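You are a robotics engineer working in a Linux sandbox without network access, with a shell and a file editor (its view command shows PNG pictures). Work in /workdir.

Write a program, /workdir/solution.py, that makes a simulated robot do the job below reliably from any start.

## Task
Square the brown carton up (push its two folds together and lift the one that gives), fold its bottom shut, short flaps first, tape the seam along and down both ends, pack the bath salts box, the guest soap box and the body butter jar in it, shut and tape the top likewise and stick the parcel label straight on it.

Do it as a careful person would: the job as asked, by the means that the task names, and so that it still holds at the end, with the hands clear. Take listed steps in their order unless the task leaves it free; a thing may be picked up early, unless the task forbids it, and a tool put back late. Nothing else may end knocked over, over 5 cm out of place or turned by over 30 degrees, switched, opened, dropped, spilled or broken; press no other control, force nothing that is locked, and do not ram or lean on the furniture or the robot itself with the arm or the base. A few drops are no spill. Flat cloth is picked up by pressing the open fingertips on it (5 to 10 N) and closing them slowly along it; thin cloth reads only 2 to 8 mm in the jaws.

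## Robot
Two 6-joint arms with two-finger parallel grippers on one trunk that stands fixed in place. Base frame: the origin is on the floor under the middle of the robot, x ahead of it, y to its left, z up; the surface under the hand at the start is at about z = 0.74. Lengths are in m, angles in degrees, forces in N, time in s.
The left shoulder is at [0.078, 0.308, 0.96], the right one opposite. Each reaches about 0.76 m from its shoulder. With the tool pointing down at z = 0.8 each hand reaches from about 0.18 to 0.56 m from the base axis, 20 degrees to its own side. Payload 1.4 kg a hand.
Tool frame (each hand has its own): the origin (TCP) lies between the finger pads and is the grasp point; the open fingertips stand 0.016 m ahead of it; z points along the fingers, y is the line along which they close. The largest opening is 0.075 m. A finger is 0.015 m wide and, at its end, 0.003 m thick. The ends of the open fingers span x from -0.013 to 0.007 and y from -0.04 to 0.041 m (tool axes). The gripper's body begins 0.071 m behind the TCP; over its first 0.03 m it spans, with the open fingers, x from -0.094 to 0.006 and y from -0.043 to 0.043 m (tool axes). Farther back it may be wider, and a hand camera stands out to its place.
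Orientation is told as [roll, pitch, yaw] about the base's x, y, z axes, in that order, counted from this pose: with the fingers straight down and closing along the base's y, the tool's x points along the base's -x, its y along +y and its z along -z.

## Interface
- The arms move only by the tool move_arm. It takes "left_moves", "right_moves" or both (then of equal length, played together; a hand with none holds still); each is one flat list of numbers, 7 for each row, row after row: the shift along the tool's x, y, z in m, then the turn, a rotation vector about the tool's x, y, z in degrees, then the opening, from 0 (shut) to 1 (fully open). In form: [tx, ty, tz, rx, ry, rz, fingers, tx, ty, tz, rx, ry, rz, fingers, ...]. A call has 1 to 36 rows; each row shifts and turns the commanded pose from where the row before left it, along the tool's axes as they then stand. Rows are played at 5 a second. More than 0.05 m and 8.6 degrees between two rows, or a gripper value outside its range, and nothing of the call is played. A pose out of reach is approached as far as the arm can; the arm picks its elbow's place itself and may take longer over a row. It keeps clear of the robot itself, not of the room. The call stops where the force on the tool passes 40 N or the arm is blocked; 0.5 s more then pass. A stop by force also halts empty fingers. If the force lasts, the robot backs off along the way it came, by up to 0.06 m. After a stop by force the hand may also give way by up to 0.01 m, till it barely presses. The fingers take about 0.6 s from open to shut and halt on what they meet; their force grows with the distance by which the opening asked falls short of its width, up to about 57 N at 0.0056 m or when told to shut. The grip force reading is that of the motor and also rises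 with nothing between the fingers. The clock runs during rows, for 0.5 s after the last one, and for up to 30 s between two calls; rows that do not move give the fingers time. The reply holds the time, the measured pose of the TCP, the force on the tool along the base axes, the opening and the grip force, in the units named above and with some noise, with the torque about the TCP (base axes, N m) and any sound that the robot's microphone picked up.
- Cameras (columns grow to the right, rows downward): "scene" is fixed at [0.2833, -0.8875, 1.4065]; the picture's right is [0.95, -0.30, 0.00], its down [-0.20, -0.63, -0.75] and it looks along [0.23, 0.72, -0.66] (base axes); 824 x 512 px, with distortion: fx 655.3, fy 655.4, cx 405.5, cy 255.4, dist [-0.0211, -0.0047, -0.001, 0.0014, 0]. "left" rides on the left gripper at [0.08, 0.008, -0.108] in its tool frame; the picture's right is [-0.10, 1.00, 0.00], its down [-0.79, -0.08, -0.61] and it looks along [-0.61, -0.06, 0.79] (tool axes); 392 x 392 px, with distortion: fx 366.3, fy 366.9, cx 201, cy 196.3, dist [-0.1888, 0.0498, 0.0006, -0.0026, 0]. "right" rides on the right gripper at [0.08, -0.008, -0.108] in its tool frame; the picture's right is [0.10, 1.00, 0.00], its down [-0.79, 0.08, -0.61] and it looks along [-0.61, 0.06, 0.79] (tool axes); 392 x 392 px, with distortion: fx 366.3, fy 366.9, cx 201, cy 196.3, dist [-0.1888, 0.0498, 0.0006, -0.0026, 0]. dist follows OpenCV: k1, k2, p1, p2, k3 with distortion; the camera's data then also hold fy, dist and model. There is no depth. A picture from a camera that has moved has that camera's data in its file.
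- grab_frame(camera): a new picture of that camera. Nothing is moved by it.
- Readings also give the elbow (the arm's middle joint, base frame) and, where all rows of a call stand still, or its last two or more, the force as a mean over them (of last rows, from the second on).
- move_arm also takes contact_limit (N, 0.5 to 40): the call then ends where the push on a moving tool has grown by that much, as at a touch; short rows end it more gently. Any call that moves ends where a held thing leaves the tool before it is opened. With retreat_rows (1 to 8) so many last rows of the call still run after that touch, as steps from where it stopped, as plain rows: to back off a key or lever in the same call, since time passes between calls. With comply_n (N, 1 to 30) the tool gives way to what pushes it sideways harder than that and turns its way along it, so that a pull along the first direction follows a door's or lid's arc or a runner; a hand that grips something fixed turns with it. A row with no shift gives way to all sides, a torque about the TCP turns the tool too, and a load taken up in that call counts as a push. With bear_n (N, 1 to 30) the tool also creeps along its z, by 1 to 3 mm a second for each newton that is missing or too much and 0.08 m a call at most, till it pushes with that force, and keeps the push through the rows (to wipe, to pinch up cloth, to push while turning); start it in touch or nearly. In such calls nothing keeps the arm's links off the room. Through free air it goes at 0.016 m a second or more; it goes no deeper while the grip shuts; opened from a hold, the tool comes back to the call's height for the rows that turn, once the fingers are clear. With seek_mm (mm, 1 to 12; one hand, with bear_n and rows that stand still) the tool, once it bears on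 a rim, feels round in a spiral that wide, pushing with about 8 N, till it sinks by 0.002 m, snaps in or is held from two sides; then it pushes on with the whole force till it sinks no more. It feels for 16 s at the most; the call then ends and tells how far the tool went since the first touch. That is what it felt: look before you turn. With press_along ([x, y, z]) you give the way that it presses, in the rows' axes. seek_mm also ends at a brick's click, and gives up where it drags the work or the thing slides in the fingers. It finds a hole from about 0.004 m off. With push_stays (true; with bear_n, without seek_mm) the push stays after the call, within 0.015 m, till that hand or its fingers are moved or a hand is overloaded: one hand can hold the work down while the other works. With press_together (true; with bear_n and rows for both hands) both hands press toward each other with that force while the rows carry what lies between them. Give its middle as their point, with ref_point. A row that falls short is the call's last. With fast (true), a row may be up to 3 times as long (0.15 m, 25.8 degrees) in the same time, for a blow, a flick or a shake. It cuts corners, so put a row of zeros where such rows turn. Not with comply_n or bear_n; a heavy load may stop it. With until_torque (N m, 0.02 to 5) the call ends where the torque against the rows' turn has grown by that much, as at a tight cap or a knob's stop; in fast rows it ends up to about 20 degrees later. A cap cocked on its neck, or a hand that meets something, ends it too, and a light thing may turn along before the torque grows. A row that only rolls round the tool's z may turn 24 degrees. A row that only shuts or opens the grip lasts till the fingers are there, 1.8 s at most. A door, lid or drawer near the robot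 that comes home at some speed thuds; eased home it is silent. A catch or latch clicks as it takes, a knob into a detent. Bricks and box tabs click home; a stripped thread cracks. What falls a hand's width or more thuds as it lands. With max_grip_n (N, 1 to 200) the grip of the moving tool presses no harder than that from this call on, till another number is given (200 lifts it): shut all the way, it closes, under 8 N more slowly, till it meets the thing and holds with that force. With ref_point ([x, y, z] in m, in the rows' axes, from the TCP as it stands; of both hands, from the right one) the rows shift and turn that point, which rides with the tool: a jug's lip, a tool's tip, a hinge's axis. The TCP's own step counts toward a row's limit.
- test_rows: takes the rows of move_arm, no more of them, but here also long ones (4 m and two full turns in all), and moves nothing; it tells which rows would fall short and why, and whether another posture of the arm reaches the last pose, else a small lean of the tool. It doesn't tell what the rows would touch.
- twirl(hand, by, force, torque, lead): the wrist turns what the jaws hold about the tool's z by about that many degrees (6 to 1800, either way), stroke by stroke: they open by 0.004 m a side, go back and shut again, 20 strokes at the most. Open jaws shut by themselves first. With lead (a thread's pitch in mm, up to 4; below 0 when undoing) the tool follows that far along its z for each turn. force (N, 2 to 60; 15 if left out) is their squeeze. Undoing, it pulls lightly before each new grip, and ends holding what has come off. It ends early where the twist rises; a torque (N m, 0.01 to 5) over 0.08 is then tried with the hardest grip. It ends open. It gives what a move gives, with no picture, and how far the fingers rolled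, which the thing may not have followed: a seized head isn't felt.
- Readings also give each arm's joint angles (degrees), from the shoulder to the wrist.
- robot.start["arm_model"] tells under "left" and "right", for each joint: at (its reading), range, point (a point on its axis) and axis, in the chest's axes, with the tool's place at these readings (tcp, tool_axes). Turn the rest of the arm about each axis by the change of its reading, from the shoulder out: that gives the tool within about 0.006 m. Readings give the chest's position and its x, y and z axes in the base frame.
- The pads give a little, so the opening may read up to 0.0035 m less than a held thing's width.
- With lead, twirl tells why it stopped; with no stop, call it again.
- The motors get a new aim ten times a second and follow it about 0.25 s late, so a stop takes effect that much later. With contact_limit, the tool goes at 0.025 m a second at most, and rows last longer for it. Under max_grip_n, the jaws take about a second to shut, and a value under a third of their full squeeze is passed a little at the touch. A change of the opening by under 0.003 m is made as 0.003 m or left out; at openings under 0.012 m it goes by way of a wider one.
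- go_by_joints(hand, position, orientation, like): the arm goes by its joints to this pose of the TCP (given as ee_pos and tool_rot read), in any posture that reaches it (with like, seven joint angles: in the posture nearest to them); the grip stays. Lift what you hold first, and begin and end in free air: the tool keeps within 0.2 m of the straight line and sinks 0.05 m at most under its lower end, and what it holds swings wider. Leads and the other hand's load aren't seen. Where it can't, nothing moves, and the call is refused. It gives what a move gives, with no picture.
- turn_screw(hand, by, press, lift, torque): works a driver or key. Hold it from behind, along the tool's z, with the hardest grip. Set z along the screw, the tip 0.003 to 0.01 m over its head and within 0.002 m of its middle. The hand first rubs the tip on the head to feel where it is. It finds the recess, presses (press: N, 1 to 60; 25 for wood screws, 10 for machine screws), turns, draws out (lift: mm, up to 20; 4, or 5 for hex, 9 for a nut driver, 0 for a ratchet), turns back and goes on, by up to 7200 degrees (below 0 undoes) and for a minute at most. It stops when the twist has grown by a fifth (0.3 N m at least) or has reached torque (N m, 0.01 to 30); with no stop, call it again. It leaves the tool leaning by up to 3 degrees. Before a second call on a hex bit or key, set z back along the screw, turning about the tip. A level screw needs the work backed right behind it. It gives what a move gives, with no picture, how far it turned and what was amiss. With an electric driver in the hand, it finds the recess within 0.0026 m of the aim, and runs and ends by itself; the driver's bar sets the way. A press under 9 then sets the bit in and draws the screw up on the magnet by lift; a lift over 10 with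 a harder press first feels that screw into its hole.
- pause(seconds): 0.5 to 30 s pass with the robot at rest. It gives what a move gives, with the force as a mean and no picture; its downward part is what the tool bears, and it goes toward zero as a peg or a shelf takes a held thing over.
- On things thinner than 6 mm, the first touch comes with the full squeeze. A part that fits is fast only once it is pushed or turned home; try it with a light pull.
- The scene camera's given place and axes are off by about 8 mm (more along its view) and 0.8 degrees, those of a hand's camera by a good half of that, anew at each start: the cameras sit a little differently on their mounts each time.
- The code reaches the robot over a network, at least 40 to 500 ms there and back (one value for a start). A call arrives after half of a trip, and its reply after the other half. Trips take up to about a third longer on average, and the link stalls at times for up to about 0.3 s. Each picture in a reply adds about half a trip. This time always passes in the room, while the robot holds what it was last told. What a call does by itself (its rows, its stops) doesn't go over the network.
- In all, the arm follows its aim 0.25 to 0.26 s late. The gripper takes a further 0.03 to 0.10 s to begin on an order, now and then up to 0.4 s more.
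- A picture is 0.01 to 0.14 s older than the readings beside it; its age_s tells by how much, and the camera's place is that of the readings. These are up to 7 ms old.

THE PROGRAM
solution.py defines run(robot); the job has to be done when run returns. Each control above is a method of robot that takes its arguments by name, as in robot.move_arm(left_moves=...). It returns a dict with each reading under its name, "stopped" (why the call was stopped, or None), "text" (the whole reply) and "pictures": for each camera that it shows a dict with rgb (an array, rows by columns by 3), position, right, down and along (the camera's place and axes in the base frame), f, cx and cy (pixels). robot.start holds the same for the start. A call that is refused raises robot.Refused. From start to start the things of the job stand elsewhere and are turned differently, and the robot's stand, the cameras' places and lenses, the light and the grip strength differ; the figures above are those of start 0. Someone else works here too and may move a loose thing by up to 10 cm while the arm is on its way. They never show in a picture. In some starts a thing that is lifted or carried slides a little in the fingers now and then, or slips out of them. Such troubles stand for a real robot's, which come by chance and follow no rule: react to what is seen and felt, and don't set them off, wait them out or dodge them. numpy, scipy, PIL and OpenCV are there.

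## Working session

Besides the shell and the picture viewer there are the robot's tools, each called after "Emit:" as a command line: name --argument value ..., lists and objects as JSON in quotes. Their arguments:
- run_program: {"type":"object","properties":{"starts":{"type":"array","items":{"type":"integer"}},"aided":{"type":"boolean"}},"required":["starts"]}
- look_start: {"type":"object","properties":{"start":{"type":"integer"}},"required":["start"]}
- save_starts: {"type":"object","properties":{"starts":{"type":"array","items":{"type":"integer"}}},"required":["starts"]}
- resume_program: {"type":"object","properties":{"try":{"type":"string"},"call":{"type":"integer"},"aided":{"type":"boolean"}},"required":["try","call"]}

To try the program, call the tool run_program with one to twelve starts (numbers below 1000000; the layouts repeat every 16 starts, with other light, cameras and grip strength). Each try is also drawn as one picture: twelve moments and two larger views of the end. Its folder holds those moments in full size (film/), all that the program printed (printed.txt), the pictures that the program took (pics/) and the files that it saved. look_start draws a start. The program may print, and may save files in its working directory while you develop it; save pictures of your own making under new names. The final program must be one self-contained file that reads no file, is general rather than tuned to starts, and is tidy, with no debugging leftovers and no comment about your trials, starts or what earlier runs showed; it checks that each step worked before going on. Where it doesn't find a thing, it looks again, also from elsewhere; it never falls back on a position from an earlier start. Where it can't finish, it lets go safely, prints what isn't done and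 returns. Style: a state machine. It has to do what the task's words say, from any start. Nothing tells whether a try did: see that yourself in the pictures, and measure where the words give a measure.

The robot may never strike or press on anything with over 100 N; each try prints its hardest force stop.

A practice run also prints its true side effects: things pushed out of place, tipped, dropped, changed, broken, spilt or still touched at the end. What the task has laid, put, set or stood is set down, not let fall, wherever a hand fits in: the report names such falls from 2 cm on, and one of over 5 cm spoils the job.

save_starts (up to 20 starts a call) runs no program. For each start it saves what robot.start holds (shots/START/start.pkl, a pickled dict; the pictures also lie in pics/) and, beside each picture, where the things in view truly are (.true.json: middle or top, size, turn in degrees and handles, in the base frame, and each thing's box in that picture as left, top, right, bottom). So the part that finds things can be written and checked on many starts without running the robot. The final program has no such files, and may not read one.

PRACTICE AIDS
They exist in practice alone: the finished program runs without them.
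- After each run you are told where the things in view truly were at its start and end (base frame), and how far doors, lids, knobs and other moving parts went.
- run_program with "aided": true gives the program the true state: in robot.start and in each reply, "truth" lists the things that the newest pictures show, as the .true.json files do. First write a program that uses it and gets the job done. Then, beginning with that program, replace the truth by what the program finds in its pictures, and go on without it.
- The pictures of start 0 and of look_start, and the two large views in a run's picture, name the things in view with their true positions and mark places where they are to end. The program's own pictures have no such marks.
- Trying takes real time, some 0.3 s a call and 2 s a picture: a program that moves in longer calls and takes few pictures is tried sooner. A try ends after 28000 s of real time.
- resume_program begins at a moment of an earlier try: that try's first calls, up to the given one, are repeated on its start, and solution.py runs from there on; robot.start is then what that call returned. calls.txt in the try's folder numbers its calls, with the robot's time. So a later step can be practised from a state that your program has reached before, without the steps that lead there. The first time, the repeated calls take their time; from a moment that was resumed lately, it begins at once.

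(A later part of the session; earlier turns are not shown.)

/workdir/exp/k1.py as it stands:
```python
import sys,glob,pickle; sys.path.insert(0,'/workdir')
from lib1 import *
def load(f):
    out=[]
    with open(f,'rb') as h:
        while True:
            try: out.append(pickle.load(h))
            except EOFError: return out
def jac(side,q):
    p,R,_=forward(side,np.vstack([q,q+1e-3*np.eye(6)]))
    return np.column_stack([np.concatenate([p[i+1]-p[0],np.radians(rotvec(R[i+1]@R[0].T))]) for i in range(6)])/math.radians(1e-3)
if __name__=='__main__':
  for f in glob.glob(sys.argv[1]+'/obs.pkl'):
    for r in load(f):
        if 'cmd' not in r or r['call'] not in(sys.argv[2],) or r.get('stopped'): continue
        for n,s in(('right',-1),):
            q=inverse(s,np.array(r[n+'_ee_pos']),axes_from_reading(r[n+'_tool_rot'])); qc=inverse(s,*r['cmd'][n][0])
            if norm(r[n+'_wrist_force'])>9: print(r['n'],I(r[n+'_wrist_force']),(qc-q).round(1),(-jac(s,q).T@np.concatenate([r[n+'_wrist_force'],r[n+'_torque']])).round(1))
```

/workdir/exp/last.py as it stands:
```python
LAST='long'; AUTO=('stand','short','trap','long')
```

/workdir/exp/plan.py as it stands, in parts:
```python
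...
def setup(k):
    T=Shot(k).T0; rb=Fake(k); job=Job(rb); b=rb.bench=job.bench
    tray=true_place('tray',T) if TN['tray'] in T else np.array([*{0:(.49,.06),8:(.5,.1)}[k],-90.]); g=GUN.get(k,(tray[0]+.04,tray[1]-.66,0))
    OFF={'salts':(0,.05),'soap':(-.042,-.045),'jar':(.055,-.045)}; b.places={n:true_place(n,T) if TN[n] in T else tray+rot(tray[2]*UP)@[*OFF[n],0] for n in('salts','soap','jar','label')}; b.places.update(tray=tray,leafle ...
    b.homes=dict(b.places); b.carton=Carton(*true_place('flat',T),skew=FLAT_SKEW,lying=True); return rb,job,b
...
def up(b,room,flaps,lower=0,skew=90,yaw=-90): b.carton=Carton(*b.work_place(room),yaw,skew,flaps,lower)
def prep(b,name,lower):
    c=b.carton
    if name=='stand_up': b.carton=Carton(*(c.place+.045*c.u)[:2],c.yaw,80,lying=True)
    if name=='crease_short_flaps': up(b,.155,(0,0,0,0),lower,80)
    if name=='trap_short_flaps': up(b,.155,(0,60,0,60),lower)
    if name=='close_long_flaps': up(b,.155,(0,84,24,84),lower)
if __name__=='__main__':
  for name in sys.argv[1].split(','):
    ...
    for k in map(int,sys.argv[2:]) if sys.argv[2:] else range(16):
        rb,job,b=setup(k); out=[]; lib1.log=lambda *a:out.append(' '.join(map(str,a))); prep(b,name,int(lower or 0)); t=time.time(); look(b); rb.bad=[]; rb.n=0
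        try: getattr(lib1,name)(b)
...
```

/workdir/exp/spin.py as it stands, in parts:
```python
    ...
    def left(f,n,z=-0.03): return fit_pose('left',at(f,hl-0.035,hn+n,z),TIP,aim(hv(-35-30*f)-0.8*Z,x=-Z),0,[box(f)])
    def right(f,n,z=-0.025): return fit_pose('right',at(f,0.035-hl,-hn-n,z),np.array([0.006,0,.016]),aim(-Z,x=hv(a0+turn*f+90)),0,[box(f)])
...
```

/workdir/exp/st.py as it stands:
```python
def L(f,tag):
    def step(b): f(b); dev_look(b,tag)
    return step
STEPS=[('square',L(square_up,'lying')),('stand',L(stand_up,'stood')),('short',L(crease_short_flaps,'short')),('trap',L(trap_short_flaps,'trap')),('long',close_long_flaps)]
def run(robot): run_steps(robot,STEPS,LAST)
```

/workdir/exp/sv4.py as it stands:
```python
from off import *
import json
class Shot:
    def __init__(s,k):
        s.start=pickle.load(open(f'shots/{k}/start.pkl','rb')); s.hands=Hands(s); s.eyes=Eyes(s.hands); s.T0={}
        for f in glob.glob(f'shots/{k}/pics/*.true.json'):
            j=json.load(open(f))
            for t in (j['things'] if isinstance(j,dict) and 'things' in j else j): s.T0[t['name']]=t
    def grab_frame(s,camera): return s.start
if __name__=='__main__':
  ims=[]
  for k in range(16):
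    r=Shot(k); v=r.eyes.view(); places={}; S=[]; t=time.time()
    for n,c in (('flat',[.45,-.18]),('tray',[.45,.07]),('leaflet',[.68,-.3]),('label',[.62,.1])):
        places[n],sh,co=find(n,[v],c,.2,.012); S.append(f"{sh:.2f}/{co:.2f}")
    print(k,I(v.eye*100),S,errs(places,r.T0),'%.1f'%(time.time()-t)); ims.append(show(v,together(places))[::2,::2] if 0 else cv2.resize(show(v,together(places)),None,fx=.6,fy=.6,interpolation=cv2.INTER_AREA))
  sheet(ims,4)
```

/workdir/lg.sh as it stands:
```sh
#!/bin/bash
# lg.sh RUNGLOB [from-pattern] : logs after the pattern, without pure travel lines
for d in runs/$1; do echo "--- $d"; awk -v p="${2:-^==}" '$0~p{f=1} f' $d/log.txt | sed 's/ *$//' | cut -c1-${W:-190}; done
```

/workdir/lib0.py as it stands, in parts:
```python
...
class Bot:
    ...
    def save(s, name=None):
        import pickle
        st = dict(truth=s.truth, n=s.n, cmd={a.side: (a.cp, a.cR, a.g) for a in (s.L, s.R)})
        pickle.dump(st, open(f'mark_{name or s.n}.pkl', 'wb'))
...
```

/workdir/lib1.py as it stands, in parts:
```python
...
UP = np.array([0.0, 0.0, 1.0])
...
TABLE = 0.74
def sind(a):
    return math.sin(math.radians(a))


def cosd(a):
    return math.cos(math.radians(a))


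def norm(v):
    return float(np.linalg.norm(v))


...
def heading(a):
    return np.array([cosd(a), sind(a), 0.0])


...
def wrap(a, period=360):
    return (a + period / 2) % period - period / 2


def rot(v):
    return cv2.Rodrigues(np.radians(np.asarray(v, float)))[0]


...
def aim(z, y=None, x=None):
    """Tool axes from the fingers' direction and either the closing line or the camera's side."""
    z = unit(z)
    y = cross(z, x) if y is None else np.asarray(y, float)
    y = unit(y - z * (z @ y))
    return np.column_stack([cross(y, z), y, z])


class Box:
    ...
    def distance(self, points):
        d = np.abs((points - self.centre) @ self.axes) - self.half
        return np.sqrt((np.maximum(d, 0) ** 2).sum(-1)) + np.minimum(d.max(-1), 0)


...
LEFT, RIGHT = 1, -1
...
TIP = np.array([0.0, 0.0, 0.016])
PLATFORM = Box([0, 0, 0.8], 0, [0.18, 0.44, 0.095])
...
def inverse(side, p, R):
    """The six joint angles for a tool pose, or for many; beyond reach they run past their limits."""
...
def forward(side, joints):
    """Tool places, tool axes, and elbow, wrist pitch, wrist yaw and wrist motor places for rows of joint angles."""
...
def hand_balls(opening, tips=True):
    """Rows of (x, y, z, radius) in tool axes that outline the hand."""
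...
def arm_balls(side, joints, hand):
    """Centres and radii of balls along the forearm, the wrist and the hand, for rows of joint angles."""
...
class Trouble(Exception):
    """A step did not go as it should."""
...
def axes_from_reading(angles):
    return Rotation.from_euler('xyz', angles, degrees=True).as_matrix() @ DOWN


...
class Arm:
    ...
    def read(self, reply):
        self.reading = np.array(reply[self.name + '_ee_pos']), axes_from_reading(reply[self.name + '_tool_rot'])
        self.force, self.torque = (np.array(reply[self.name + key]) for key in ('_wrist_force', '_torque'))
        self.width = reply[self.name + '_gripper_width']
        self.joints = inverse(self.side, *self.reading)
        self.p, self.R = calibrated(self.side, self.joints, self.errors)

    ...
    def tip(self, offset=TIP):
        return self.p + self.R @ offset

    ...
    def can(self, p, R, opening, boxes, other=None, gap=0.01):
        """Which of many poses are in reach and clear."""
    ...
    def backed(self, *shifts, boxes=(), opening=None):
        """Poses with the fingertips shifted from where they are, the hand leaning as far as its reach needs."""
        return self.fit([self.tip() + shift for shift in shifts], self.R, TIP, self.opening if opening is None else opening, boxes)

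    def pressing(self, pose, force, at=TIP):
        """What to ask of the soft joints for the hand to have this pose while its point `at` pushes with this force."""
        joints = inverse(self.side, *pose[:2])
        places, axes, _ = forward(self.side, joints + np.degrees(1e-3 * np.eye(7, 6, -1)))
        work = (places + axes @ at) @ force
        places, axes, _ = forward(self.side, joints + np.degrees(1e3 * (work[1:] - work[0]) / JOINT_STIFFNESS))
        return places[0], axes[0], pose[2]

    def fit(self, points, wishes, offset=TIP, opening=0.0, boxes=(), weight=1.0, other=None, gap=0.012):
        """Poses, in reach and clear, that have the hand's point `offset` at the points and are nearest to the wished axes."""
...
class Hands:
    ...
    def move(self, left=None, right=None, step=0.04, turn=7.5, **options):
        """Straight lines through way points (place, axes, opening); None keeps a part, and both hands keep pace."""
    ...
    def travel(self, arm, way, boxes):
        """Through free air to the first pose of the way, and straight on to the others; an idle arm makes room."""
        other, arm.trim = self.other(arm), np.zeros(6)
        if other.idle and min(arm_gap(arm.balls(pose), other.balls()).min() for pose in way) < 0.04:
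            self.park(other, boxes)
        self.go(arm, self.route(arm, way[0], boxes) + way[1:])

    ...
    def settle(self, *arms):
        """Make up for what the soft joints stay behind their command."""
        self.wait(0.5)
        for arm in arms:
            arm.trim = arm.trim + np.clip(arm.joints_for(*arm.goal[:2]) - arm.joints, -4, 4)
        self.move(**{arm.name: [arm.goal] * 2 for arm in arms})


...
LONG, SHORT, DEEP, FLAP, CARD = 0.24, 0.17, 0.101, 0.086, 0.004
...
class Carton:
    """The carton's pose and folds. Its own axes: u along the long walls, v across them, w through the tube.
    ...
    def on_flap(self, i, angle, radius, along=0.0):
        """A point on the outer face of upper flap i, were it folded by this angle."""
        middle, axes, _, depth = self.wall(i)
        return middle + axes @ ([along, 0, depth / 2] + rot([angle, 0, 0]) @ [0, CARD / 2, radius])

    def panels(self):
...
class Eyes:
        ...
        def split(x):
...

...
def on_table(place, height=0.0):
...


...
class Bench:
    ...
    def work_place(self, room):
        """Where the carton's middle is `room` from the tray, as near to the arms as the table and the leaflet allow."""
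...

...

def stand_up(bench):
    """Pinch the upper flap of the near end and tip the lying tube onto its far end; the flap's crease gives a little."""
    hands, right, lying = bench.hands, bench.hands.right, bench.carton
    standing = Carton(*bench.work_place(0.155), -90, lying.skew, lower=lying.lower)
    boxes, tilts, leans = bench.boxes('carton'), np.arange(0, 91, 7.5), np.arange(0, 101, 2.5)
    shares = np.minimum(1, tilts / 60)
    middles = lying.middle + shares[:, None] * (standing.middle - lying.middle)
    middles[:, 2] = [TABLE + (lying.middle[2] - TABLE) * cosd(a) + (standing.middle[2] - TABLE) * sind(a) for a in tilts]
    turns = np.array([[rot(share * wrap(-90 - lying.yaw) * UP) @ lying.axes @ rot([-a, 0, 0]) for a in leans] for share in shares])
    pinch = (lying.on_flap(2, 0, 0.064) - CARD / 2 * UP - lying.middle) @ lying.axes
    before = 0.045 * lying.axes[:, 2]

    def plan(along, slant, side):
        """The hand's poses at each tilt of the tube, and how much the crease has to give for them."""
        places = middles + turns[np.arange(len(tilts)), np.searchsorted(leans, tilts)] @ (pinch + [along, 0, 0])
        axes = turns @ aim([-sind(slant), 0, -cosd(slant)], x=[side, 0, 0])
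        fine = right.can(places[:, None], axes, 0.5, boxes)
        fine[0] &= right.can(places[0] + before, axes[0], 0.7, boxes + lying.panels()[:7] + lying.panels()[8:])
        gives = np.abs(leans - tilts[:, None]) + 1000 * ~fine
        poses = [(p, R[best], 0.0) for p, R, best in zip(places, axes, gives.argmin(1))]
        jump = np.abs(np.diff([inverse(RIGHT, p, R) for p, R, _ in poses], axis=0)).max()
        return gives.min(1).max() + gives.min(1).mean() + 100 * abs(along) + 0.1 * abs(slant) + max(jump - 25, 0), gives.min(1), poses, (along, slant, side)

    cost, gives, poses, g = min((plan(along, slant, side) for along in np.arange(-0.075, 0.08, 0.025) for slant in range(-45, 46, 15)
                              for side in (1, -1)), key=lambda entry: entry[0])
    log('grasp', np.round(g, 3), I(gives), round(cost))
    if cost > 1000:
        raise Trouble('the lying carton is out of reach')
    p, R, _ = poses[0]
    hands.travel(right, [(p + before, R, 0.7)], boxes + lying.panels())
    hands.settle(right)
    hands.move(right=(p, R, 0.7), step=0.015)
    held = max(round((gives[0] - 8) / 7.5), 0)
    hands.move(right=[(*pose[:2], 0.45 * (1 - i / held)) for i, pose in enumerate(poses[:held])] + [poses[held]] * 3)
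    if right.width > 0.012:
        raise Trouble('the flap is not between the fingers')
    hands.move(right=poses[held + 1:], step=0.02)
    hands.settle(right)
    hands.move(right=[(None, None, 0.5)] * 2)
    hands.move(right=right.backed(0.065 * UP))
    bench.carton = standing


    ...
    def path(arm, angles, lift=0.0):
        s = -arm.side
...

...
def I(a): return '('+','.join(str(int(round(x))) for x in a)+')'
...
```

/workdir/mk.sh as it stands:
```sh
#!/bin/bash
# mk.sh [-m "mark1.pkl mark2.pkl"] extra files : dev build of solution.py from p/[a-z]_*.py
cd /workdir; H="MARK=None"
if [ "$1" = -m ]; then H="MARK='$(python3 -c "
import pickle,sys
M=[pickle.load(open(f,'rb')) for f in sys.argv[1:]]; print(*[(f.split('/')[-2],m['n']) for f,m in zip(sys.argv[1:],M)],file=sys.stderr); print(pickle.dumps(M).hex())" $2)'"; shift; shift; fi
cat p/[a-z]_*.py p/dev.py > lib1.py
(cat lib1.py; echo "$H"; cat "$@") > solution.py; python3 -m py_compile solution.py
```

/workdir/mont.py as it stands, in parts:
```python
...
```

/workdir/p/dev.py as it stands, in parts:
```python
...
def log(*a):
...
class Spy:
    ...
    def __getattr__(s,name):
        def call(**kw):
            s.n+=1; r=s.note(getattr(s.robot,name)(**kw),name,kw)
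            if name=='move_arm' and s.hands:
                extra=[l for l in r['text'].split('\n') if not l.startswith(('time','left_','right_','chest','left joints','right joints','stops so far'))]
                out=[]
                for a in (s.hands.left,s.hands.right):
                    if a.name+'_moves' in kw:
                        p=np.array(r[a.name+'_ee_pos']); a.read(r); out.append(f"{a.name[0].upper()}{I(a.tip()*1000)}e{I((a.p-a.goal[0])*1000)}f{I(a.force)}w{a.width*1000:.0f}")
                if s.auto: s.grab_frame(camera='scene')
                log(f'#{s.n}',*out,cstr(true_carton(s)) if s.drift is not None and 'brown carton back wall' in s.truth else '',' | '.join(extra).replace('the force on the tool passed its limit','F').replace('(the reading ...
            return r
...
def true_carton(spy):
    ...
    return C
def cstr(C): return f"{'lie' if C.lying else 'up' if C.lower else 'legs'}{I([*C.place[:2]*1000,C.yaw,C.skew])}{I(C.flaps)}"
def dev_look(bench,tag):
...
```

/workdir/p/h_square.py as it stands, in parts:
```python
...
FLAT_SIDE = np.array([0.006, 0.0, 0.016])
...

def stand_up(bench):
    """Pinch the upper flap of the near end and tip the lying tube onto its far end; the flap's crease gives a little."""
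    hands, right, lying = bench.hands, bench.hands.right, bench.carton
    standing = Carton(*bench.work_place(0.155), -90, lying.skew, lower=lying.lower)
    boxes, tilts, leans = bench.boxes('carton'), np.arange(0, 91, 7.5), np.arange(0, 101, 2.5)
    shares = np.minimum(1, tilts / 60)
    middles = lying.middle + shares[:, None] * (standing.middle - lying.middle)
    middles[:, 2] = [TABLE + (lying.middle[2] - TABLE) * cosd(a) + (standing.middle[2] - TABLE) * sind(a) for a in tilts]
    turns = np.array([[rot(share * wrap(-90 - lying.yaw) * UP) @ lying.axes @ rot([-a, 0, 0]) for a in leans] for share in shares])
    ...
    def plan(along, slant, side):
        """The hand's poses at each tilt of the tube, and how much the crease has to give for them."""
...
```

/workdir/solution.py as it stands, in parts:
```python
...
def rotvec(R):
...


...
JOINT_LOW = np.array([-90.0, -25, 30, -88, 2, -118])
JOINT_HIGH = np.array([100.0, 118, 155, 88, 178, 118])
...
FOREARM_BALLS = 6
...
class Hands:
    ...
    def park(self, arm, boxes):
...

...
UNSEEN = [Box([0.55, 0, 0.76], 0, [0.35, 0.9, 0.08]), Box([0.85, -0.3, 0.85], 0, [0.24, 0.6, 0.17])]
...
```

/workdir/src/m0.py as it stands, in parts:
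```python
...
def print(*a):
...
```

```bash
cd /workdir && python3 - <<'E'
s=open('p/h_square.py').read()
i=s.index('def stand_up')
open('exp/old_stand.py','w').write(s[i:])
s=s[:i]+'''def tip_over(bench, place):
    """Tip the carton a quarter turn away from the robot, and set it down with its middle at the place.

    Two fingertips hold the end walls like an axle, behind and below the carton's middle. As they rise, it rolls over
    its far edge by its own weight.
    """
    hands, carton, boxes = bench.hands, bench.carton, bench.boxes('carton')
    arms, bulk, ahead = (hands.left, hands.right), carton.bulk(), heading(carton.yaw + 90)
    back, low = (0.036, 0.04) if carton.lying else (0.055, 0.033)
    axle = carton.middle + (back * carton.axes[:, 2] - low * carton.slant if carton.lying else -back * carton.slant - low * UP)
    front, height = np.abs(ahead @ bulk.axes) @ bulk.half + (bulk.centre - axle) @ ahead, axle[2] - TABLE
    peak = math.degrees(math.atan2(front, height))

    def hold(arm, tilt, force=0.0, gap=0.0, lift=0.0):
        share = min(tilt / peak, 1)
        point = axle + share * (on_table(place) - [low, 0, 0] - axle)
        point[2] = TABLE + front * sind(tilt) + height * cosd(tilt) + lift
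        spin = rot(share * wrap(-90 - carton.yaw) * UP)
        inward, turn = arm.side * spin @ carton.u, spin @ rot(tilt * carton.u)
        body = Box(point + turn @ (bulk.centre - axle), turn @ bulk.axes, bulk.half)
        wish = spin @ rot((ROLL * tilt - 25) * carton.u) @ aim(arm.side * carton.u - UP, x=0.15 * arm.side * carton.u - ahead)
        pose, = arm.fit([point - (LONG / 2 + CARD + 0.002 + gap) * inward], wish, FLAT_SIDE, boxes=boxes + [body])
        return arm.pressing(pose, force * inward, FLAT_SIDE)

    def both(*steps, **options):
        hands.move(*([hold(arm, *step) for step in steps] for arm in arms), **options)

    for arm in arms:
        hands.travel(arm, [hold(arm, 0, 0, 0.03, 0.12), hold(arm, 0, 0, 0.02, 0.02), hold(arm, 0, 0, 0.012)], bench.boxes())
    hands.settle(*arms)
    both((0, 0), (0, SQ), step=0.008)
    log('gap', norm(hands.left.tip(FLAT_SIDE) - hands.right.tip(FLAT_SIDE)) - LONG - 2 * CARD)
    for tilt in (*np.linspace(0, peak, 6)[1:-1],):
        both((tilt, SQ), step=0.012)
    both((peak, SQ, 0, 0.012), step=0.012)
    both((90, SQ, 0, math.hypot(front, height) - front + 0.012), step=0.012)
    both((90, SQ, 0, -0.003), step=0.012)
    both((90, 0), (90, 0, 0.015), step=0.012)
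    both((90, 0, 0.04, 0.06), (90, 0, 0.05, 0.13))
    bench.carton = Carton(*place, -90, carton.skew, lower=carton.lower) if carton.lying else Carton(*place, -90, lower=90, lying=True)


SQ, ROLL = 7, 0.5
'''
open('p/h_square.py','w').write(s)
s=open('p/dev.py').read()
s=s.replace("""cstr(true_carton(s)) if s.drift""","""cstr(true_carton(s))+tilt_of(s) if s.drift""")
s=s.replace("def cstr(C)","""def tilt_of(s):
    T=s.truth; d=np.array(T['brown carton back wall']['centre'])-T['brown carton']['centre']; v=heading(T['brown carton']['yaw']+90); v*=np.sign(v[0]); m=(np.array(T['brown carton back wall']['centre'])+T['brown carton']['centre'])/2
    return f" t{math.degrees(math.atan2(d@v,d[2])):.0f} z{m[2]*1000:.0f}"
def cstr(C)""")
open('p/dev.py','w').write(s)
s=open('exp/plan.py').read()
s=s.replace("if name=='stand_up': b.carton=Carton(*(c.place+.045*c.u)[:2],c.yaw,80,lying=True)","""if name=='stand_up': b.carton=Carton(*(c.place+.045*c.u)[:2],c.yaw,86,lying=True)
    if name=='lay': up(b,.2,(90,90,90,90))
    if name=='rise': b.carton=Carton(*b.work_place(.2),-90,lower=90,lying=True)""")
s=s.replace("if __name__","lib1.stand_up=lib1.rise=lambda b:tip_over(b,b.work_place(.155)); lib1.lay=lambda b:tip_over(b,b.work_place(.2))\nif __name__")
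s=s.replace("lib1.log=lambda *a:out.append(' '.join(map(str,a)))","lib1.log=lambda *a:a[0]=='gap' or out.append(' '.join(map(str,a)))")
open('exp/plan.py','w').write(s)
s=open('exp/st.py').read()
s=s.replace("L(stand_up,","L(lambda b:tip_over(b,b.work_place(.155)),")
open('exp/st.py','w').write(s)
E
echo "LAST='stand'; AUTO=('stand','short','trap','long')" > exp/last.py
./mk.sh -m "runs/082_start5/mark_square.pkl runs/082_start6/mark_square.pkl runs/081_start13/mark_square.pkl" exp/st.py exp/last.py; time python3 exp/plan.py stand_up,lay,rise
```

```text
stand_up
  2 #1lslack2-3 1s
  7 #1lroom-4 1s
  9 #4rslack3-1 1s
  12 #4rslack3-1 #5rslack3-1 1s
  13 #2rslack2-12 #3rslack2-11 #5lroom-2 #5rslack2-1 1s
lay
rise('082_start5', 101) ('082_start6', 101) ('081_start13', 140)

real	0m39.562s
user	0m38.788s
sys	0m0.892s
```

Emit:
resume_program --try "082_start5" --call 101 --aided true

```text
start 5: the program ran to its end; ended at 214 s after 37 calls; force stops 0; side effects: none; picture: runs/083_start5/film.png
truly, at the start (base frame, m): brown carton middle [0.511, -0.173, 0.742], turned -94.0 degrees; bath salts box middle [0.54, 0.1, 0.763], turned -90.0 degrees; brown carton inside top [0.466, -0.17, 0.828], turned -94.0 degrees; guest soap box middle [0.445, 0.142, 0.759], turned -90.0 degrees; body butter jar middle [0.445, 0.045, 0.764], turned -90.0 degrees; parcel label middle [0.684, 0.07, 0.815], turned -90.0 degrees; brown carton left bottom flap middle [0.424, -0.132, 0.749], turned to 0.0 degrees (shut 90.0, open 0.0); brown carton front bottom flap middle [0.417, -0.166, 0.742], turned to 0.0 degrees (shut 90.0, open 0.0); brown carton back bottom flap middle [0.406, -0.336, 0.752], turned to 0.0 degrees (shut 90.0, open 0.0); brown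 carton left wall middle [0.513, -0.138, 0.749], turned to 2.0 degrees (shut 90.0, open 0.0); brown carton right bottom flap middle [0.408, -0.371, 0.745], turned to -0.0 degrees (shut 90.0, open 0.0); brown carton back wall middle [0.5, -0.342, 0.752], turned to 178.0 degrees (shut 90.0, open 0.0); brown carton right wall middle [0.497, -0.377, 0.745], turned to 2.0 degrees (shut 90.0, open 0.0); brown carton left top flap middle [0.603, -0.144, 0.749], turned to 0.0 degrees (shut 90.0, open 0.0); brown carton front top flap middle [0.605, -0.179, 0.742], turned to 0.0 degrees (shut 90.0, open 0.0); toiletries tray middle [0.49, 0.1, 0.745], turned -90.0 degrees
truly, at the end (base frame, m): brown carton middle [0.481, -0.146, 0.742], turned -101.0 degrees; bath salts box middle [0.54, 0.1, 0.763], turned -90.0 degrees; guest soap box middle [0.445, 0.142, 0.759], turned -90.0 degrees; body butter jar middle [0.445, 0.045, 0.764], turned -90.0 degrees; parcel label middle [0.684, 0.07, 0.815], turned -90.0 degrees; brown carton back bottom flap middle [0.38, -0.174, 0.908], turned to 0.1 degrees (shut 90.0, open 0.0); brown carton back wall middle [0.472, -0.193, 0.909], turned to 106.5 degrees (shut 90.0, open 0.0); brown carton left bottom flap middle [0.412, -0.033, 0.826], turned to 0.6 degrees (shut 90.0, open 0.0); brown carton left wall middle [0.5, -0.05, 0.826], turned to 73.5 degrees (shut 90.0, open 0.0); brown carton back top flap middle [0.564, -0.211, 0.908], turned to 0.1 degrees (shut 90.0, open 0.0); brown carton right bottom flap middle [0.365, -0.271, 0.825], turned to -0.0 degrees (shut 90.0, open 0.0); brown carton left top flap middle [0.588, -0.067, 0.826], turned to -0.0 degrees (shut 90.0, open 0.0); brown carton right wall middle [0.453, -0.289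, 0.825], turned to 73.5 degrees (shut 90.0, open 0.0); brown carton front bottom flap middle [0.389, -0.127, 0.742], turned to 0.2 degrees (shut 90.0, open 0.0); toiletries tray middle [0.49, 0.1, 0.745], turned -90.0 degrees; brown carton right top flap middle [0.541, -0.306, 0.825], turned to -0.0 degrees (shut 90.0, open 0.0)
truly, parts that move: brown carton left bottom flap turns from 90 (shut) to 0 (open) degrees: 0 at the start, 0 to 0.6 on the way, 0.6 at the end; brown carton front bottom flap turns from 90 (shut) to 0 (open) degrees: 0 at the start, 0 to 0.2 on the way, 0.2 at the end; brown carton back bottom flap turns from 90 (shut) to 0 (open) degrees: 0 at the start, 0 to 0.1 on the way, 0.1 at the end; brown carton left wall turns from 90 (shut) to 0 (open) degrees: 2 at the start, 2 to 135 on the way, 73.5 at the end; brown carton right bottom flap turns from 90 (shut) to 0 (open) degrees: -0 at the start, -0 to -0 on the way, -0 at the end; brown carton back wall turns from 90 (shut) to 0 (open) degrees: 178 at the start, 45 to 178 on the way, 106.5 at the end; brown carton right wall turns from 90 (shut) to 0 (open) degrees: 2 at the start, 2 to 135 on the way, 73.5 at the end; brown carton left top flap turns from 90 (shut) to 0 (open) degrees: 0 at the start, 0 to 0 on the way, -0 at the end
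```

```bash
cd /workdir && ./lg.sh "083*"
```

```text
--- runs/083_start5
== stand
#104 L(489,-71,789)e(-2,1,3)f(-8,4,1)w0 lie(518,-208,-92,85)(0,0,0,0) t0 z828
#106 R(482,-348,790)e(-1,2,2)f(-9,5,2)w0 lie(518,-208,-92,85)(0,0,0,0) t0 z828
#109 L(488,-70,782)e(-4,1,-4)f(10,-4,-3)w0 R(484,-351,787)e(1,0,0)f(-10,5,2)w0 lie(518,-208,-92,85)(0,0,0,0) t0 z828
#111 L(492,-88,788)e(2,4,-5)f(-8,6,2)w0 R(485,-334,788)e(2,-8,-8)f(-7,0,1)w0 lie(519,-207,-92,83)(0,0,0,0) t-0 z828
gap -0.004767248197207356
#113 L(479,-80,832)e(2,1,-4)f(11,-4,-3)w0 R(474,-318,829)e(3,-5,-10)f(9,-6,-2)w0 up(513,-205,-94,178)(0,0,0,0) t-0 z846
#115 L(464,-68,872)e(-1,1,-2)f(10,-2,0)w0 R(462,-305,868)e(3,-6,-8)f(8,-5,-3)w0 up(502,-187,-95,0)(0,0,0,0) t0 z846
#117 L(448,-54,900)e(-3,2,-4)f(8,-2,0)w0 R(449,-292,896)e(2,-6,-9)f(7,-4,0)w0 up(493,-174,-97,1)(0,0,0,0) t0 z851
#119 L(433,-41,917)e(-4,2,-5)f(7,-2,0)w0 R(435,-277,918)e(0,-4,-5)f(7,-5,0)w0 up(485,-157,-98,2)(0,0,0,0) t0 z848
#121 L(421,-29,937)e(-3,1,-5)f(8,-3,0)w0 R(421,-262,938)e(-1,-3,-4)f(5,-3,0)w0 lie(481,-136,-101,80)(0,0,0,1) t-0 z828
#123 L(420,-28,940)e(-3,2,-3)f(8,-2,0)w0 R(420,-262,938)e(1,-2,-4)f(6,-3,0)w0 lie(481,-136,-101,80)(0,0,0,1) t-0 z828
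#125 L(422,-29,922)e(-2,1,0)f(0,1,3)w0 R(421,-261,920)e(1,-1,0)f(-1,0,4)w0 lie(481,-136,-101,81)(0,0,0,1) t-0 z828
#127 L(427,-6,912)e(3,-2,-3)f(6,-4,-1)w0 R(430,-287,916)e(5,0,2)f(-5,4,0)w0 lie(482,-137,-100,74)(0,0,0,1) t-0 z826
#129 L(434,29,1042)e(9,-2,-3)f(1,-1,-1)w0 R(428,-327,1040)e(4,-5,-5)f(0,0,-2)w0 lie(482,-137,-100,74)(0,0,0,1) t0 z826
#132 R(333,-100,1079)e(-5,1,0)f(2,0,2)w75 lie(482,-137,-100,74)(0,0,0,1) t0 z826
#134 L(391,-16,1071)e(0,1,-1)f(-7,2,-3)w75 lie(482,-137,-100,74)(0,0,0,1) t0 z826
LOOK stood lie(482,-137,-100,74)(0,0,0,1)
MARK stand 138
```

```bash
cd /workdir && d=runs/083_start5/pics; ls $d/*scene.png | wc -l; python3 - <<'E'
from PIL import Image
import glob
for i,f in enumerate(sorted(glob.glob('/workdir/runs/083_start5/pics/*scene.png'))[3:11]): Image.open(f).crop((200,60,620,400)).save(f'/workdir/v/c{i}.png')
E
./mont.py v/a.png 4 1 v/c[0-7].png
```

```text
16
```

View /workdir/v/a.png

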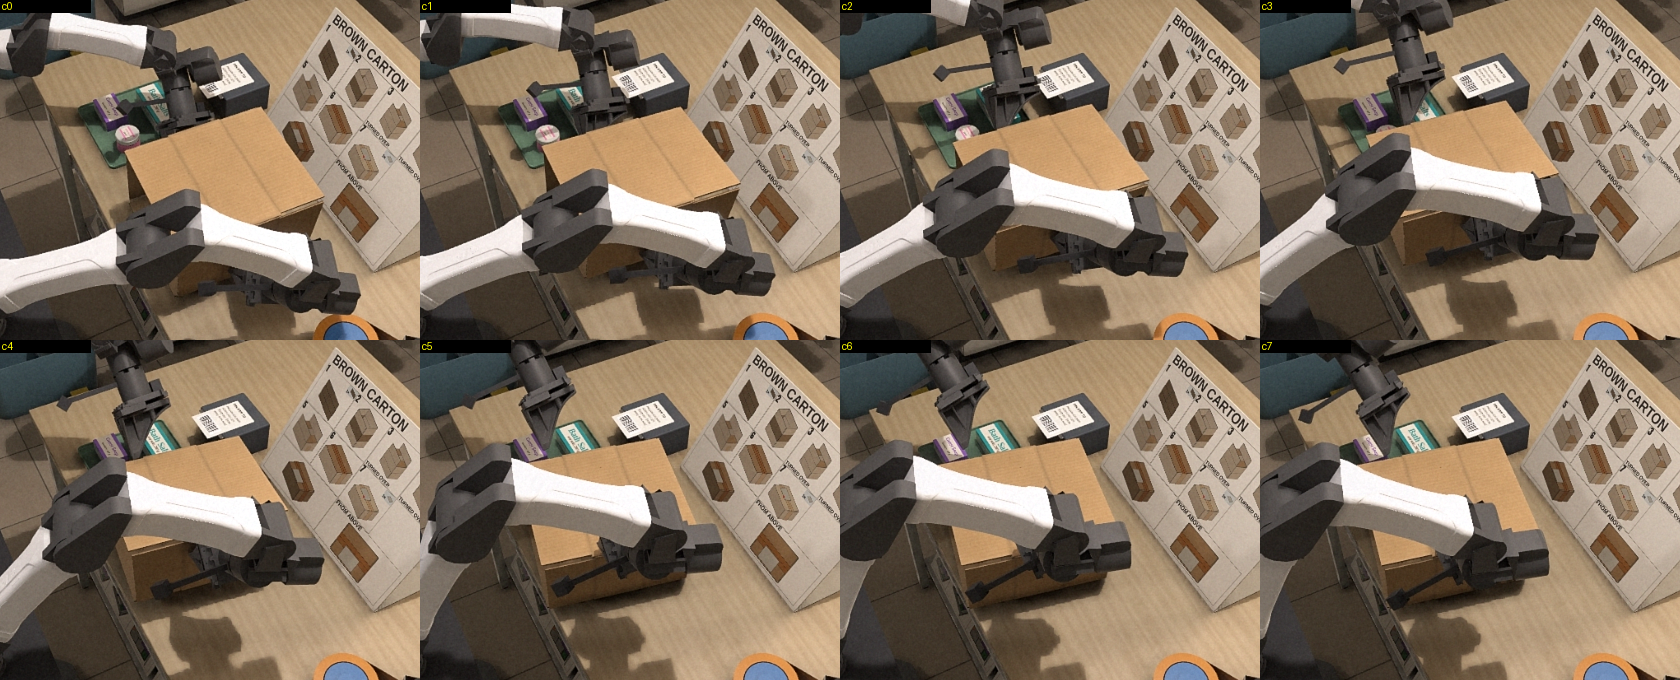

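```bash
cd /workdir && cat > exp/p0.py <<'E'
from plan import *
rb,job,b=setup(5); right=b.hands.right
for arm in (b.hands.right,b.hands.left):
 for x,y in ((.38,-.23),(.43,-.23),(.48,-.23),(.52,-.21),(.56,-.21),(.4,-.31),(.5,-.31),(.55,-.32)):
  c=Carton(x,y,-90,86,lying=True); P=c.on_flap(2,0,.064); out=[]
  for slant in (-45,-30,-15,0,15,30,45):
    r=[]
    for side in (1,-1):
        leans=np.arange(0,80,2.); R=np.array([c.axes@rot([-a,0,0])@aim([-sind(slant),0,-cosd(slant)],x=[side,0,0]) for a in leans])
        f=arm.can(P,R,.5,[])&arm.can(P+.04*c.axes[:,2],R,.7,[]); r.append(int(leans[f.argmax()]) if f.any() else 99)
    out.append('%2d/%2d'%tuple(r))
  print(arm.name,x,y,*out)
E
python3 exp/p0.py
```

```text
right 0.38 -0.23 99/99 74/99 56/99 99/99 99/99 99/99 99/99
right 0.43 -0.23 24/99 22/99 44/78 72/99 99/78 99/64 74/52
right 0.48 -0.23 10/99 18/99 40/64 56/66 66/62 68/52 60/42
right 0.52 -0.21 10/99 10/99 30/44 42/52 48/50 52/46 50/36
right 0.56 -0.21  8/99  4/99 22/38 34/42 42/42 44/36 42/20
right 0.4 -0.31 42/99 58/99 99/99 99/99 99/72 99/38 99/42
right 0.5 -0.31 24/60 42/58 50/62 60/56 62/44 52/32 99/ 6
right 0.55 -0.32 12/38 34/44 42/44 44/42 44/34 38/18 99/ 2
left 0.38 -0.23 99/56 99/50 99/99 99/99 99/99 99/99 99/99
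left 0.43 -0.23 18/26 99/26 99/28 99/99 99/99 99/99 99/99
left 0.48 -0.23  6/12 10/10 12/10 99/99 99/99 99/99 99/99
left 0.52 -0.21  0/ 8  4/ 8  6/10 99/ 8 99/99 99/99 99/99
left 0.56 -0.21  0/ 0  0/ 2  0/ 4  2/99 99/99 99/99 99/99
left 0.4 -0.31 99/46 99/99 99/99 99/99 99/99 99/99 99/99
left 0.5 -0.31  2/10  6/10 10/99 99/99 99/99 99/99 99/99
left 0.55 -0.32  0/ 0  0/99  0/99 99/99 99/99 99/99 99/99
```

```bash
cd /workdir && python3 - <<'E'
s=open('p/h_square.py').read()
i=s.index('def tip_over')
s=s[:i]+'''def stand_up(bench):
    """Pinch the middle of the upper flap at the near end, and tip the lying tube onto its far end.

    So near its base the hand cannot be level. It wedges the flap with a soft grip that shuts as the tube tilts.
    """
    hands, right, lying = bench.hands, bench.hands.right, bench.carton
    standing = Carton(*bench.work_place(0.155), -90, lying.skew, lower=lying.lower)
    boxes, tilts, leans, bite = bench.boxes('carton'), np.arange(0, 91, 7.5), np.arange(0, 96, 2.5), 0.036
    shares = np.minimum(1, tilts / 60)
    middles = lying.middle + shares[:, None] * (standing.middle - lying.middle)
    middles[:, 2] = [TABLE + (lying.middle[2] - TABLE) * cosd(a) + (standing.middle[2] - TABLE) * sind(a) for a in tilts]
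    turns = np.array([[rot(share * wrap(-90 - lying.yaw) * UP) @ lying.axes @ rot([-a, 0, 0]) for a in leans] for share in shares])
    spot = (lying.on_flap(2, 0, FLAP - bite) - lying.middle) @ lying.axes
    wedges = np.radians(np.maximum(leans - tilts[:, None], 0))
    widths = bite * np.sin(wedges) + CARD * np.cos(wedges)

    def plan(along, slant, side):
        """The hand's poses at each tilt of the tube, and by how much it leans against the flap in them."""
        axes = turns @ aim([-sind(slant), 0, -cosd(slant)], x=[side, 0, 0])
        places = middles + turns[np.arange(len(tilts)), np.searchsorted(leans, tilts)] @ (spot + [along, 0, 0])
        places = places[:, None] - axes @ TIP + side * widths[..., None] / 2 * axes[..., 1]
        fine = right.can(places, axes, 0.5, boxes)
        for back in (0, 0.045):
            fine[0] &= right.can(places[0] - back * axes[0, :, :, 2], axes[0], 0.7, boxes + lying.panels(), gap=0.006)
        misfits = np.abs(leans - tilts[:, None]) * np.where(wedges > 0, 1, 2) + 1000 * ~fine
        poses = [(places[i, best], axes[i, best], widths[i, best] / 0.075) for i, best in enumerate(misfits.argmin(1))]
        jump = np.abs(np.diff([inverse(RIGHT, p, R) for p, R, _ in poses], axis=0)).max()
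        return misfits.min(1).max() + misfits.min(1).mean() + 300 * abs(along) + max(jump - 25, 0), poses, misfits.min(1), (along, slant, side)

    cost, poses, gives, g = min((plan(along, slant, side) for along in (-0.02, 0, 0.02) for slant in range(-30, 31, 6)
                                 for side in (1, -1)), key=lambda entry: entry[0])
    log('grasp', np.round(g, 3), I(gives), round(cost))
    if cost > 1000:
        raise Trouble('the lying carton is out of reach')
    p, R, opening = poses[0]
    opening = min(opening + 0.3, 1)
    hands.travel(right, [(p - 0.045 * R[:, 2], R, opening)], boxes + lying.panels())
    hands.settle(right)
    hands.move(right=(p, R, opening), step=0.015)
    hands.move(right=[(p, R, 0.0)], max_grip_n=GRIP)
    for p, R, _ in poses[1:]:
        hands.move(right=[(p, R, 0.0)], step=0.012, max_grip_n=GRIP if _ > .06 else 200)
    hands.settle(right)
    hands.move(right=[(None, None, 0.5)] * 2)
    hands.move(right=right.backed(0.065 * UP))
    bench.carton = standing


GRIP = 8


'''+s[i:]
open('p/h_square.py','w').write(s)
s=open('exp/plan.py').read()
s=s.replace("lib1.stand_up=lib1.rise=","lib1.rise=")
open('exp/plan.py','w').write(s)
s=open('exp/st.py').read()
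s=s.replace("L(lambda b:tip_over(b,b.work_place(.155)),","L(stand_up,")
open('exp/st.py','w').write(s)
E
./mk.sh -m "runs/082_start5/mark_square.pkl runs/082_start6/mark_square.pkl runs/081_start13/mark_square.pkl" exp/st.py exp/last.py; python3 - <<'E'
import sys; sys.path[:0]=['/workdir','/workdir/exp']
from lib1 import *
print(aim([0,0,-1],x=[1,0,0]))
E
time python3 exp/plan.py stand_up
```

```text
[[ 1.  0.  0.]
 [ 0. -1.  0.]
 [ 0.  0. -1.]]
stand_up
  0 grasp [  0 -12   1] (32,20,5,0,0,0,0,0,0,0,10,25,35) 45 3s
  1 grasp [ 0.02 30.   -1.  ] (20,10,0,0,0,0,0,0,0,0,0,5,20) 30 3s
  2 grasp [ 0 12  1] (30,18,5,0,0,0,0,0,0,0,0,15,30) 38 3s
  3 grasp [  0 -12   1] (32,18,5,0,0,0,0,0,0,0,10,25,35) 45 3s
  4 grasp [ 0.02 30.   -1.  ] (45,32,20,5,0,0,0,0,0,0,0,0,5) 59 3s
  5 grasp [0 0 1] (38,22,8,0,0,0,0,0,0,0,10,20,35) 48 3s
  6 grasp [  0 -12   1] (42,35,20,0,0,0,0,0,0,0,10,25,40) 56 2s
  7 grasp [  0 -12   1] (38,22,8,0,0,0,0,0,0,0,10,25,35) 48 2s
  8 grasp [ 0.02 30.   -1.  ] (38,25,10,0,0,0,0,0,0,0,0,5,20) 51 3s
  9 grasp [ 0.02 24.   -1.  ] (15,10,2,0,0,0,0,0,0,0,0,10,20) 30 2s
  10 grasp [ 0.02 30.   -1.  ] (52,38,30,18,0,0,0,0,0,0,0,0,5) 69 2s
  11 grasp [ 0.02 30.   -1.  ] (32,20,8,0,0,0,0,0,0,0,0,5,15) 45 3s
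  12 grasp [ 0.02 24.   -1.  ] (12,8,0,0,0,0,0,0,0,0,0,10,20) 30 2s
  13 grasp [ 0 12 -1] (20,5,0,0,0,0,0,0,0,0,0,15,30) 35 3s
  14 grasp [ 0.02 30.   -1.  ] (30,18,5,0,0,0,0,0,0,0,0,5,20) 42 3s
  15 grasp [ 0.02 30.   -1.  ] (30,18,5,0,0,0,0,0,0,0,0,5,20) 42 3s('082_start5', 101) ('082_start6', 101) ('081_start13', 140)

real	0m42.475s
user	0m42.005s
sys	0m0.558s
```

Emit:
resume_program --try "082_start6" --call 101 --aided true

```text
start 6: the program ran to its end; ended at 219 s after 4 calls; force stops 0; side effects: none; picture: runs/084_start6/film.png
truly, at the start (base frame, m): brown carton middle [0.374, -0.185, 0.742], turned -92.0 degrees; bath salts box middle [0.44, 0.097, 0.763], turned -87.0 degrees; brown carton inside top [0.33, -0.183, 0.828], turned -92.0 degrees; guest soap box middle [0.343, 0.133, 0.759], turned -87.0 degrees; body butter jar middle [0.349, 0.036, 0.764], turned -87.0 degrees; parcel label middle [0.562, 0.106, 0.815], turned -91.0 degrees; brown carton left wall middle [0.375, -0.15, 0.749], turned to 2.0 degrees (shut 90.0, open 0.0); brown carton left bottom flap middle [0.285, -0.147, 0.749], turned to 0.0 degrees (shut 90.0, open 0.0); brown carton front bottom flap middle [0.28, -0.182, 0.742], turned to 0.0 degrees (shut 90.0, open 0.0); toiletries tray middle [0.39, 0.094, 0.745], turned -87.0 degrees; brown carton left top flap middle [0.465, -0.152, 0.749], turned to 0.0 degrees (shut 90.0, open 0.0); brown carton front top flap middle [0.468, -0.187, 0.742], turned to 0.0 degrees (shut 90.0, open 0.0); brown carton back wall middle [0.369, -0.355, 0.752], turned to 178.0 degrees (shut 90.0, open 0.0); brown carton back bottom flap middle [0.276, -0.352, 0.752], turned to 0.0 degrees (shut 90.0, open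 0.0); brown carton right wall middle [0.369, -0.39, 0.745], turned to 2.0 degrees (shut 90.0, open 0.0); brown carton back top flap middle [0.463, -0.357, 0.752], turned to 0.0 degrees (shut 90.0, open 0.0)
truly, at the end (base frame, m): brown carton middle [0.377, -0.234, 0.742], turned -92.0 degrees; bath salts box middle [0.44, 0.097, 0.763], turned -87.0 degrees; brown carton inside top [0.333, -0.232, 0.828], turned -92.0 degrees; guest soap box middle [0.343, 0.133, 0.759], turned -87.0 degrees; body butter jar middle [0.349, 0.036, 0.764], turned -87.0 degrees; parcel label middle [0.562, 0.106, 0.815], turned -91.0 degrees; brown carton back bottom flap middle [0.283, -0.242, 0.915], turned to -0.0 degrees (shut 90.0, open 0.0); brown carton back wall middle [0.377, -0.244, 0.915], turned to 93.7 degrees (shut 90.0, open 0.0); brown carton left bottom flap middle [0.291, -0.114, 0.829], turned to -0.0 degrees (shut 90.0, open 0.0); brown carton right bottom flap middle [0.283, -0.358, 0.828], turned to -0.0 degrees (shut 90.0, open 0.0); brown carton front bottom flap middle [0.283, -0.231, 0.742], turned to 0.0 degrees (shut 90.0, open 0.0); brown carton left wall middle [0.381, -0.117, 0.829], turned to 86.3 degrees (shut 90.0, open 0.0); brown carton right wall middle [0.373, -0.361, 0.828], turned to 86.3 degrees (shut 90.0, open 0.0); brown carton back top flap middle [0.471, -0.247, 0.915], turned to -0.0 degrees (shut 90.0, open 0.0); brown carton left top flap middle [0.47, -0.12, 0.829], turned to -0.0 degrees (shut 90.0, open 0.0); toiletries tray middle [0.39, 0.094, 0.745], turned -87.0 degrees
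truly, parts that move: brown carton left wall turns from 90 (shut) to 0 (open) degrees: 2 at the start, 2 to 135 on the way, 86.3 at the end; brown carton left bottom flap turns from 90 (shut) to 0 (open) degrees: 0 at the start, 0 to 0 on the way, -0 at the end; brown carton front bottom flap turns from 90 (shut) to 0 (open) degrees: 0 at the start, 0 to 0 on the way, 0 at the end; brown carton left top flap turns from 90 (shut) to 0 (open) degrees: 0 at the start, 0 to 0 on the way, -0 at the end; brown carton front top flap turns from 90 (shut) to 0 (open) degrees: 0 at the start, 0 to 0 on the way, 0 at the end; brown carton back wall turns from 90 (shut) to 0 (open) degrees: 178 at the start, 45 to 178 on the way, 93.7 at the end; brown carton back bottom flap turns from 90 (shut) to 0 (open) degrees: 0 at the start, 0 to 0 on the way, -0 at the end; brown carton right wall turns from 90 (shut) to 0 (open) degrees: 2 at the start, 2 to 135 on the way, 86.3 at the end
```

```bash
cd /workdir && ./lg.sh "084*"
```

```text
--- runs/084_start6
== stand
grasp [  0 -18   1] (35,15,2,0,0,0,0,0,0,5,20,30,45) 57
#104 R(214,-231,966)e(-24,-6,35)f(1,-1,1)w47 lie(382,-231,-92,86)(0,0,0,0) t0 z828 right hand out of reach, approached as far as the arm can: row 22 (row 22: the arm would meet the robot's b
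TROUBLE stand a pose was out of reach
MARK trouble 104
```

```bash
cd /workdir && cat exp/dbg.py; python3 - <<'E'
import sys,pickle; sys.path[:0]=['/workdir','/workdir/exp']
from lib1 import *
f=open('runs/084_start6/obs.pkl','rb'); O=[]
while 1:
    try: O.append(pickle.load(f))
    except EOFError: break
o=[o for o in O if o['call']=='move_arm'][-1]; print([l for l in o['text'].split('\n') if 'reach' in l or 'elbow' in l])
p,R=np.array(o['right_ee_pos']),axes_from_reading(o['right_tool_rot'])
for name,(p,R) in (('at',(p,R)),('cmd',o['cmd']['right'][0])):
    j=inverse(-1,p,R); c,r=arm_balls(-1,j,hand_balls(.6)); d=PLATFORM.distance(c[0])-r; print(name,p,j)
    for k in np.argsort(d)[:4]: print('  ',k,c[0,k],r[k],d[k])
    print(forward(-1,j)[2])
E
grep -l "robot's b" runs/*/log.txt | head -20
```

```text
import sys,glob,pickle; sys.path.insert(0,'/workdir')
from lib1 import *
from k1 import load
def from_mark(f):
    M=pickle.load(open(f,'rb')); st=pickle.load(open('shots/0/start.pkl','rb'))
    class R: start=st; drift=None
    job=Job(R()); thaw(job,M['state']); return job,M
['left_elbow: [0.1461, 0.27, 1.2139]', 'right_elbow: [0.043, -0.3468, 1.2151]', "right hand out of reach, approached as far as the arm can: row 22 (row 22: the arm would meet the robot's body; short by 0.008 m and 7.0 degrees)"]
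at [ 0.2061 -0.2317  0.9792] [ 69.899  -15.4506 131.0689  77.6408 140.3379  30.5956]
   11 [ 0.203  -0.2297  0.9487] 0.0 0.058437071253967354
   15 [ 0.1861 -0.2176  0.9564] 0.0 0.061744849001348454
   12 [ 0.2117 -0.219   0.9513] 0.0 0.0646209965154803
   19 [ 0.1657 -0.203   0.9651] 0.0 0.07012221643454972
(array([[ 0.0427, -0.3473,  1.2145]]), array([[ 0.1275, -0.1155,  1.1626]]), array([[ 0.1217, -0.1314,  1.0906]]), array([[ 0.1411, -0.0784,  1.0773]]))
cmd [ 0.2299 -0.2232  0.9439] [ 73.2627  -7.5552 142.08    58.4898 147.2494  -1.7209]
   24 [ 0.1766 -0.1409  0.9144] 0.0 0.019426774831095533
   43 [ 0.1823 -0.1165  0.9155] 0.0 0.02066377090864294
   20 [ 0.1958 -0.1681  0.9136] 0.0 0.024399288131117157
   26 [ 0.1915 -0.1174  0.922 ] 0.0 0.02929467674642968
(array([[ 0.0558, -0.3141,  1.2217]]), array([[ 0.1182, -0.1066,  1.0927]]), array([[ 0.1134, -0.1225,  1.0206]]), array([[ 0.1296, -0.0684,  1.0075]]))
runs/033_start5/log.txt
runs/070_start3/log.txt
runs/070_start6/log.txt
runs/084_start6/log.txt
```

```bash
cd /workdir && grep -h "robot's b" runs/033_start5/log.txt runs/070_start*/log.txt | cut -c1-220 | head -5; cat > exp/body.py <<'E'
import re
def run(robot):
    h=Hands(robot); rng=np.random.default_rng(int(abs(robot.start['left_ee_pos'][0])*1e4)); out=[]
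    for arm in (h.left,h.right): h.park(arm,UNSEEN)
    for arm in (h.right,h.left):
        j0=inverse(arm.side,*arm.command); n=0
        while n<(250 if arm is h.right else 50):
            j1=rng.uniform(JOINT_LOW+4,JOINT_HIGH-4); j1[0]=rng.uniform(-60,95)
            J=np.linspace(j0,j1,37)[1:]; P,R,_=forward(arm.side,J); c,r=arm_balls(arm.side,J,hand_balls(1))
            if (c[-1,FOREARM_BALLS-1:,0]-r[FOREARM_BALLS-1:]).min()>.13 or c[...,2].min()<.76 or (arm.side*c[...,1]).min()<-.12: continue
            n+=1; p0,R0=arm.command; rows=[]
            for p,Rk in zip(P,R): rows+=[*(R0.T@(p-p0)),*rotvec(R0.T@Rk),1.0]; p0,R0=p,Rk
            try: t=robot.test_rows(**{arm.name+'_moves':[float(x) for x in rows]})['text']
            except robot.Refused as e: t='REFUSED '+str(e)
            out.append((arm.side,J,t))
    pickle.dump(out,open('body.pkl','wb'))
E
cp solution.py /tmp/keep.py; ./mk.sh exp/body.py
```

```text
#23 t39.7 R p(301,-250,844) e(-31,9,6) eR(0,16,4) f(-1,-2,13) w45 stopped in row 24 (right hand): the force on the tool passed its limit at 164 N (the readings are from after the stop) (hand on the robot's body); the com
#26 t41.3 R p(300,-251,842) e(-45,2,21) eR(0,1,0) f(-3,-1,20) w45  ["right hand out of reach, approached as far as the arm can: row 1 (row 1: the arm would meet the robot's body; short by 0.011 m and 0.0 degrees)"]
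#56 t85 R p(237,-268,973) e(-117,94,-40) f(-1,0,-4) w75 right hand out of reach, approached as far as the arm can: row 13 (row 13: the arm would meet the robot's body; short by 0.008 m and 7.0 degrees)
#51 t90 R p(243,-288,1004) e(11,-10,-19) f(1,-2,-1) w75 right hand out of reach, approached as far as the arm can: row 5 (row 5: the arm would meet the robot's body; short by 0.01 m and 7.0 degrees)
```

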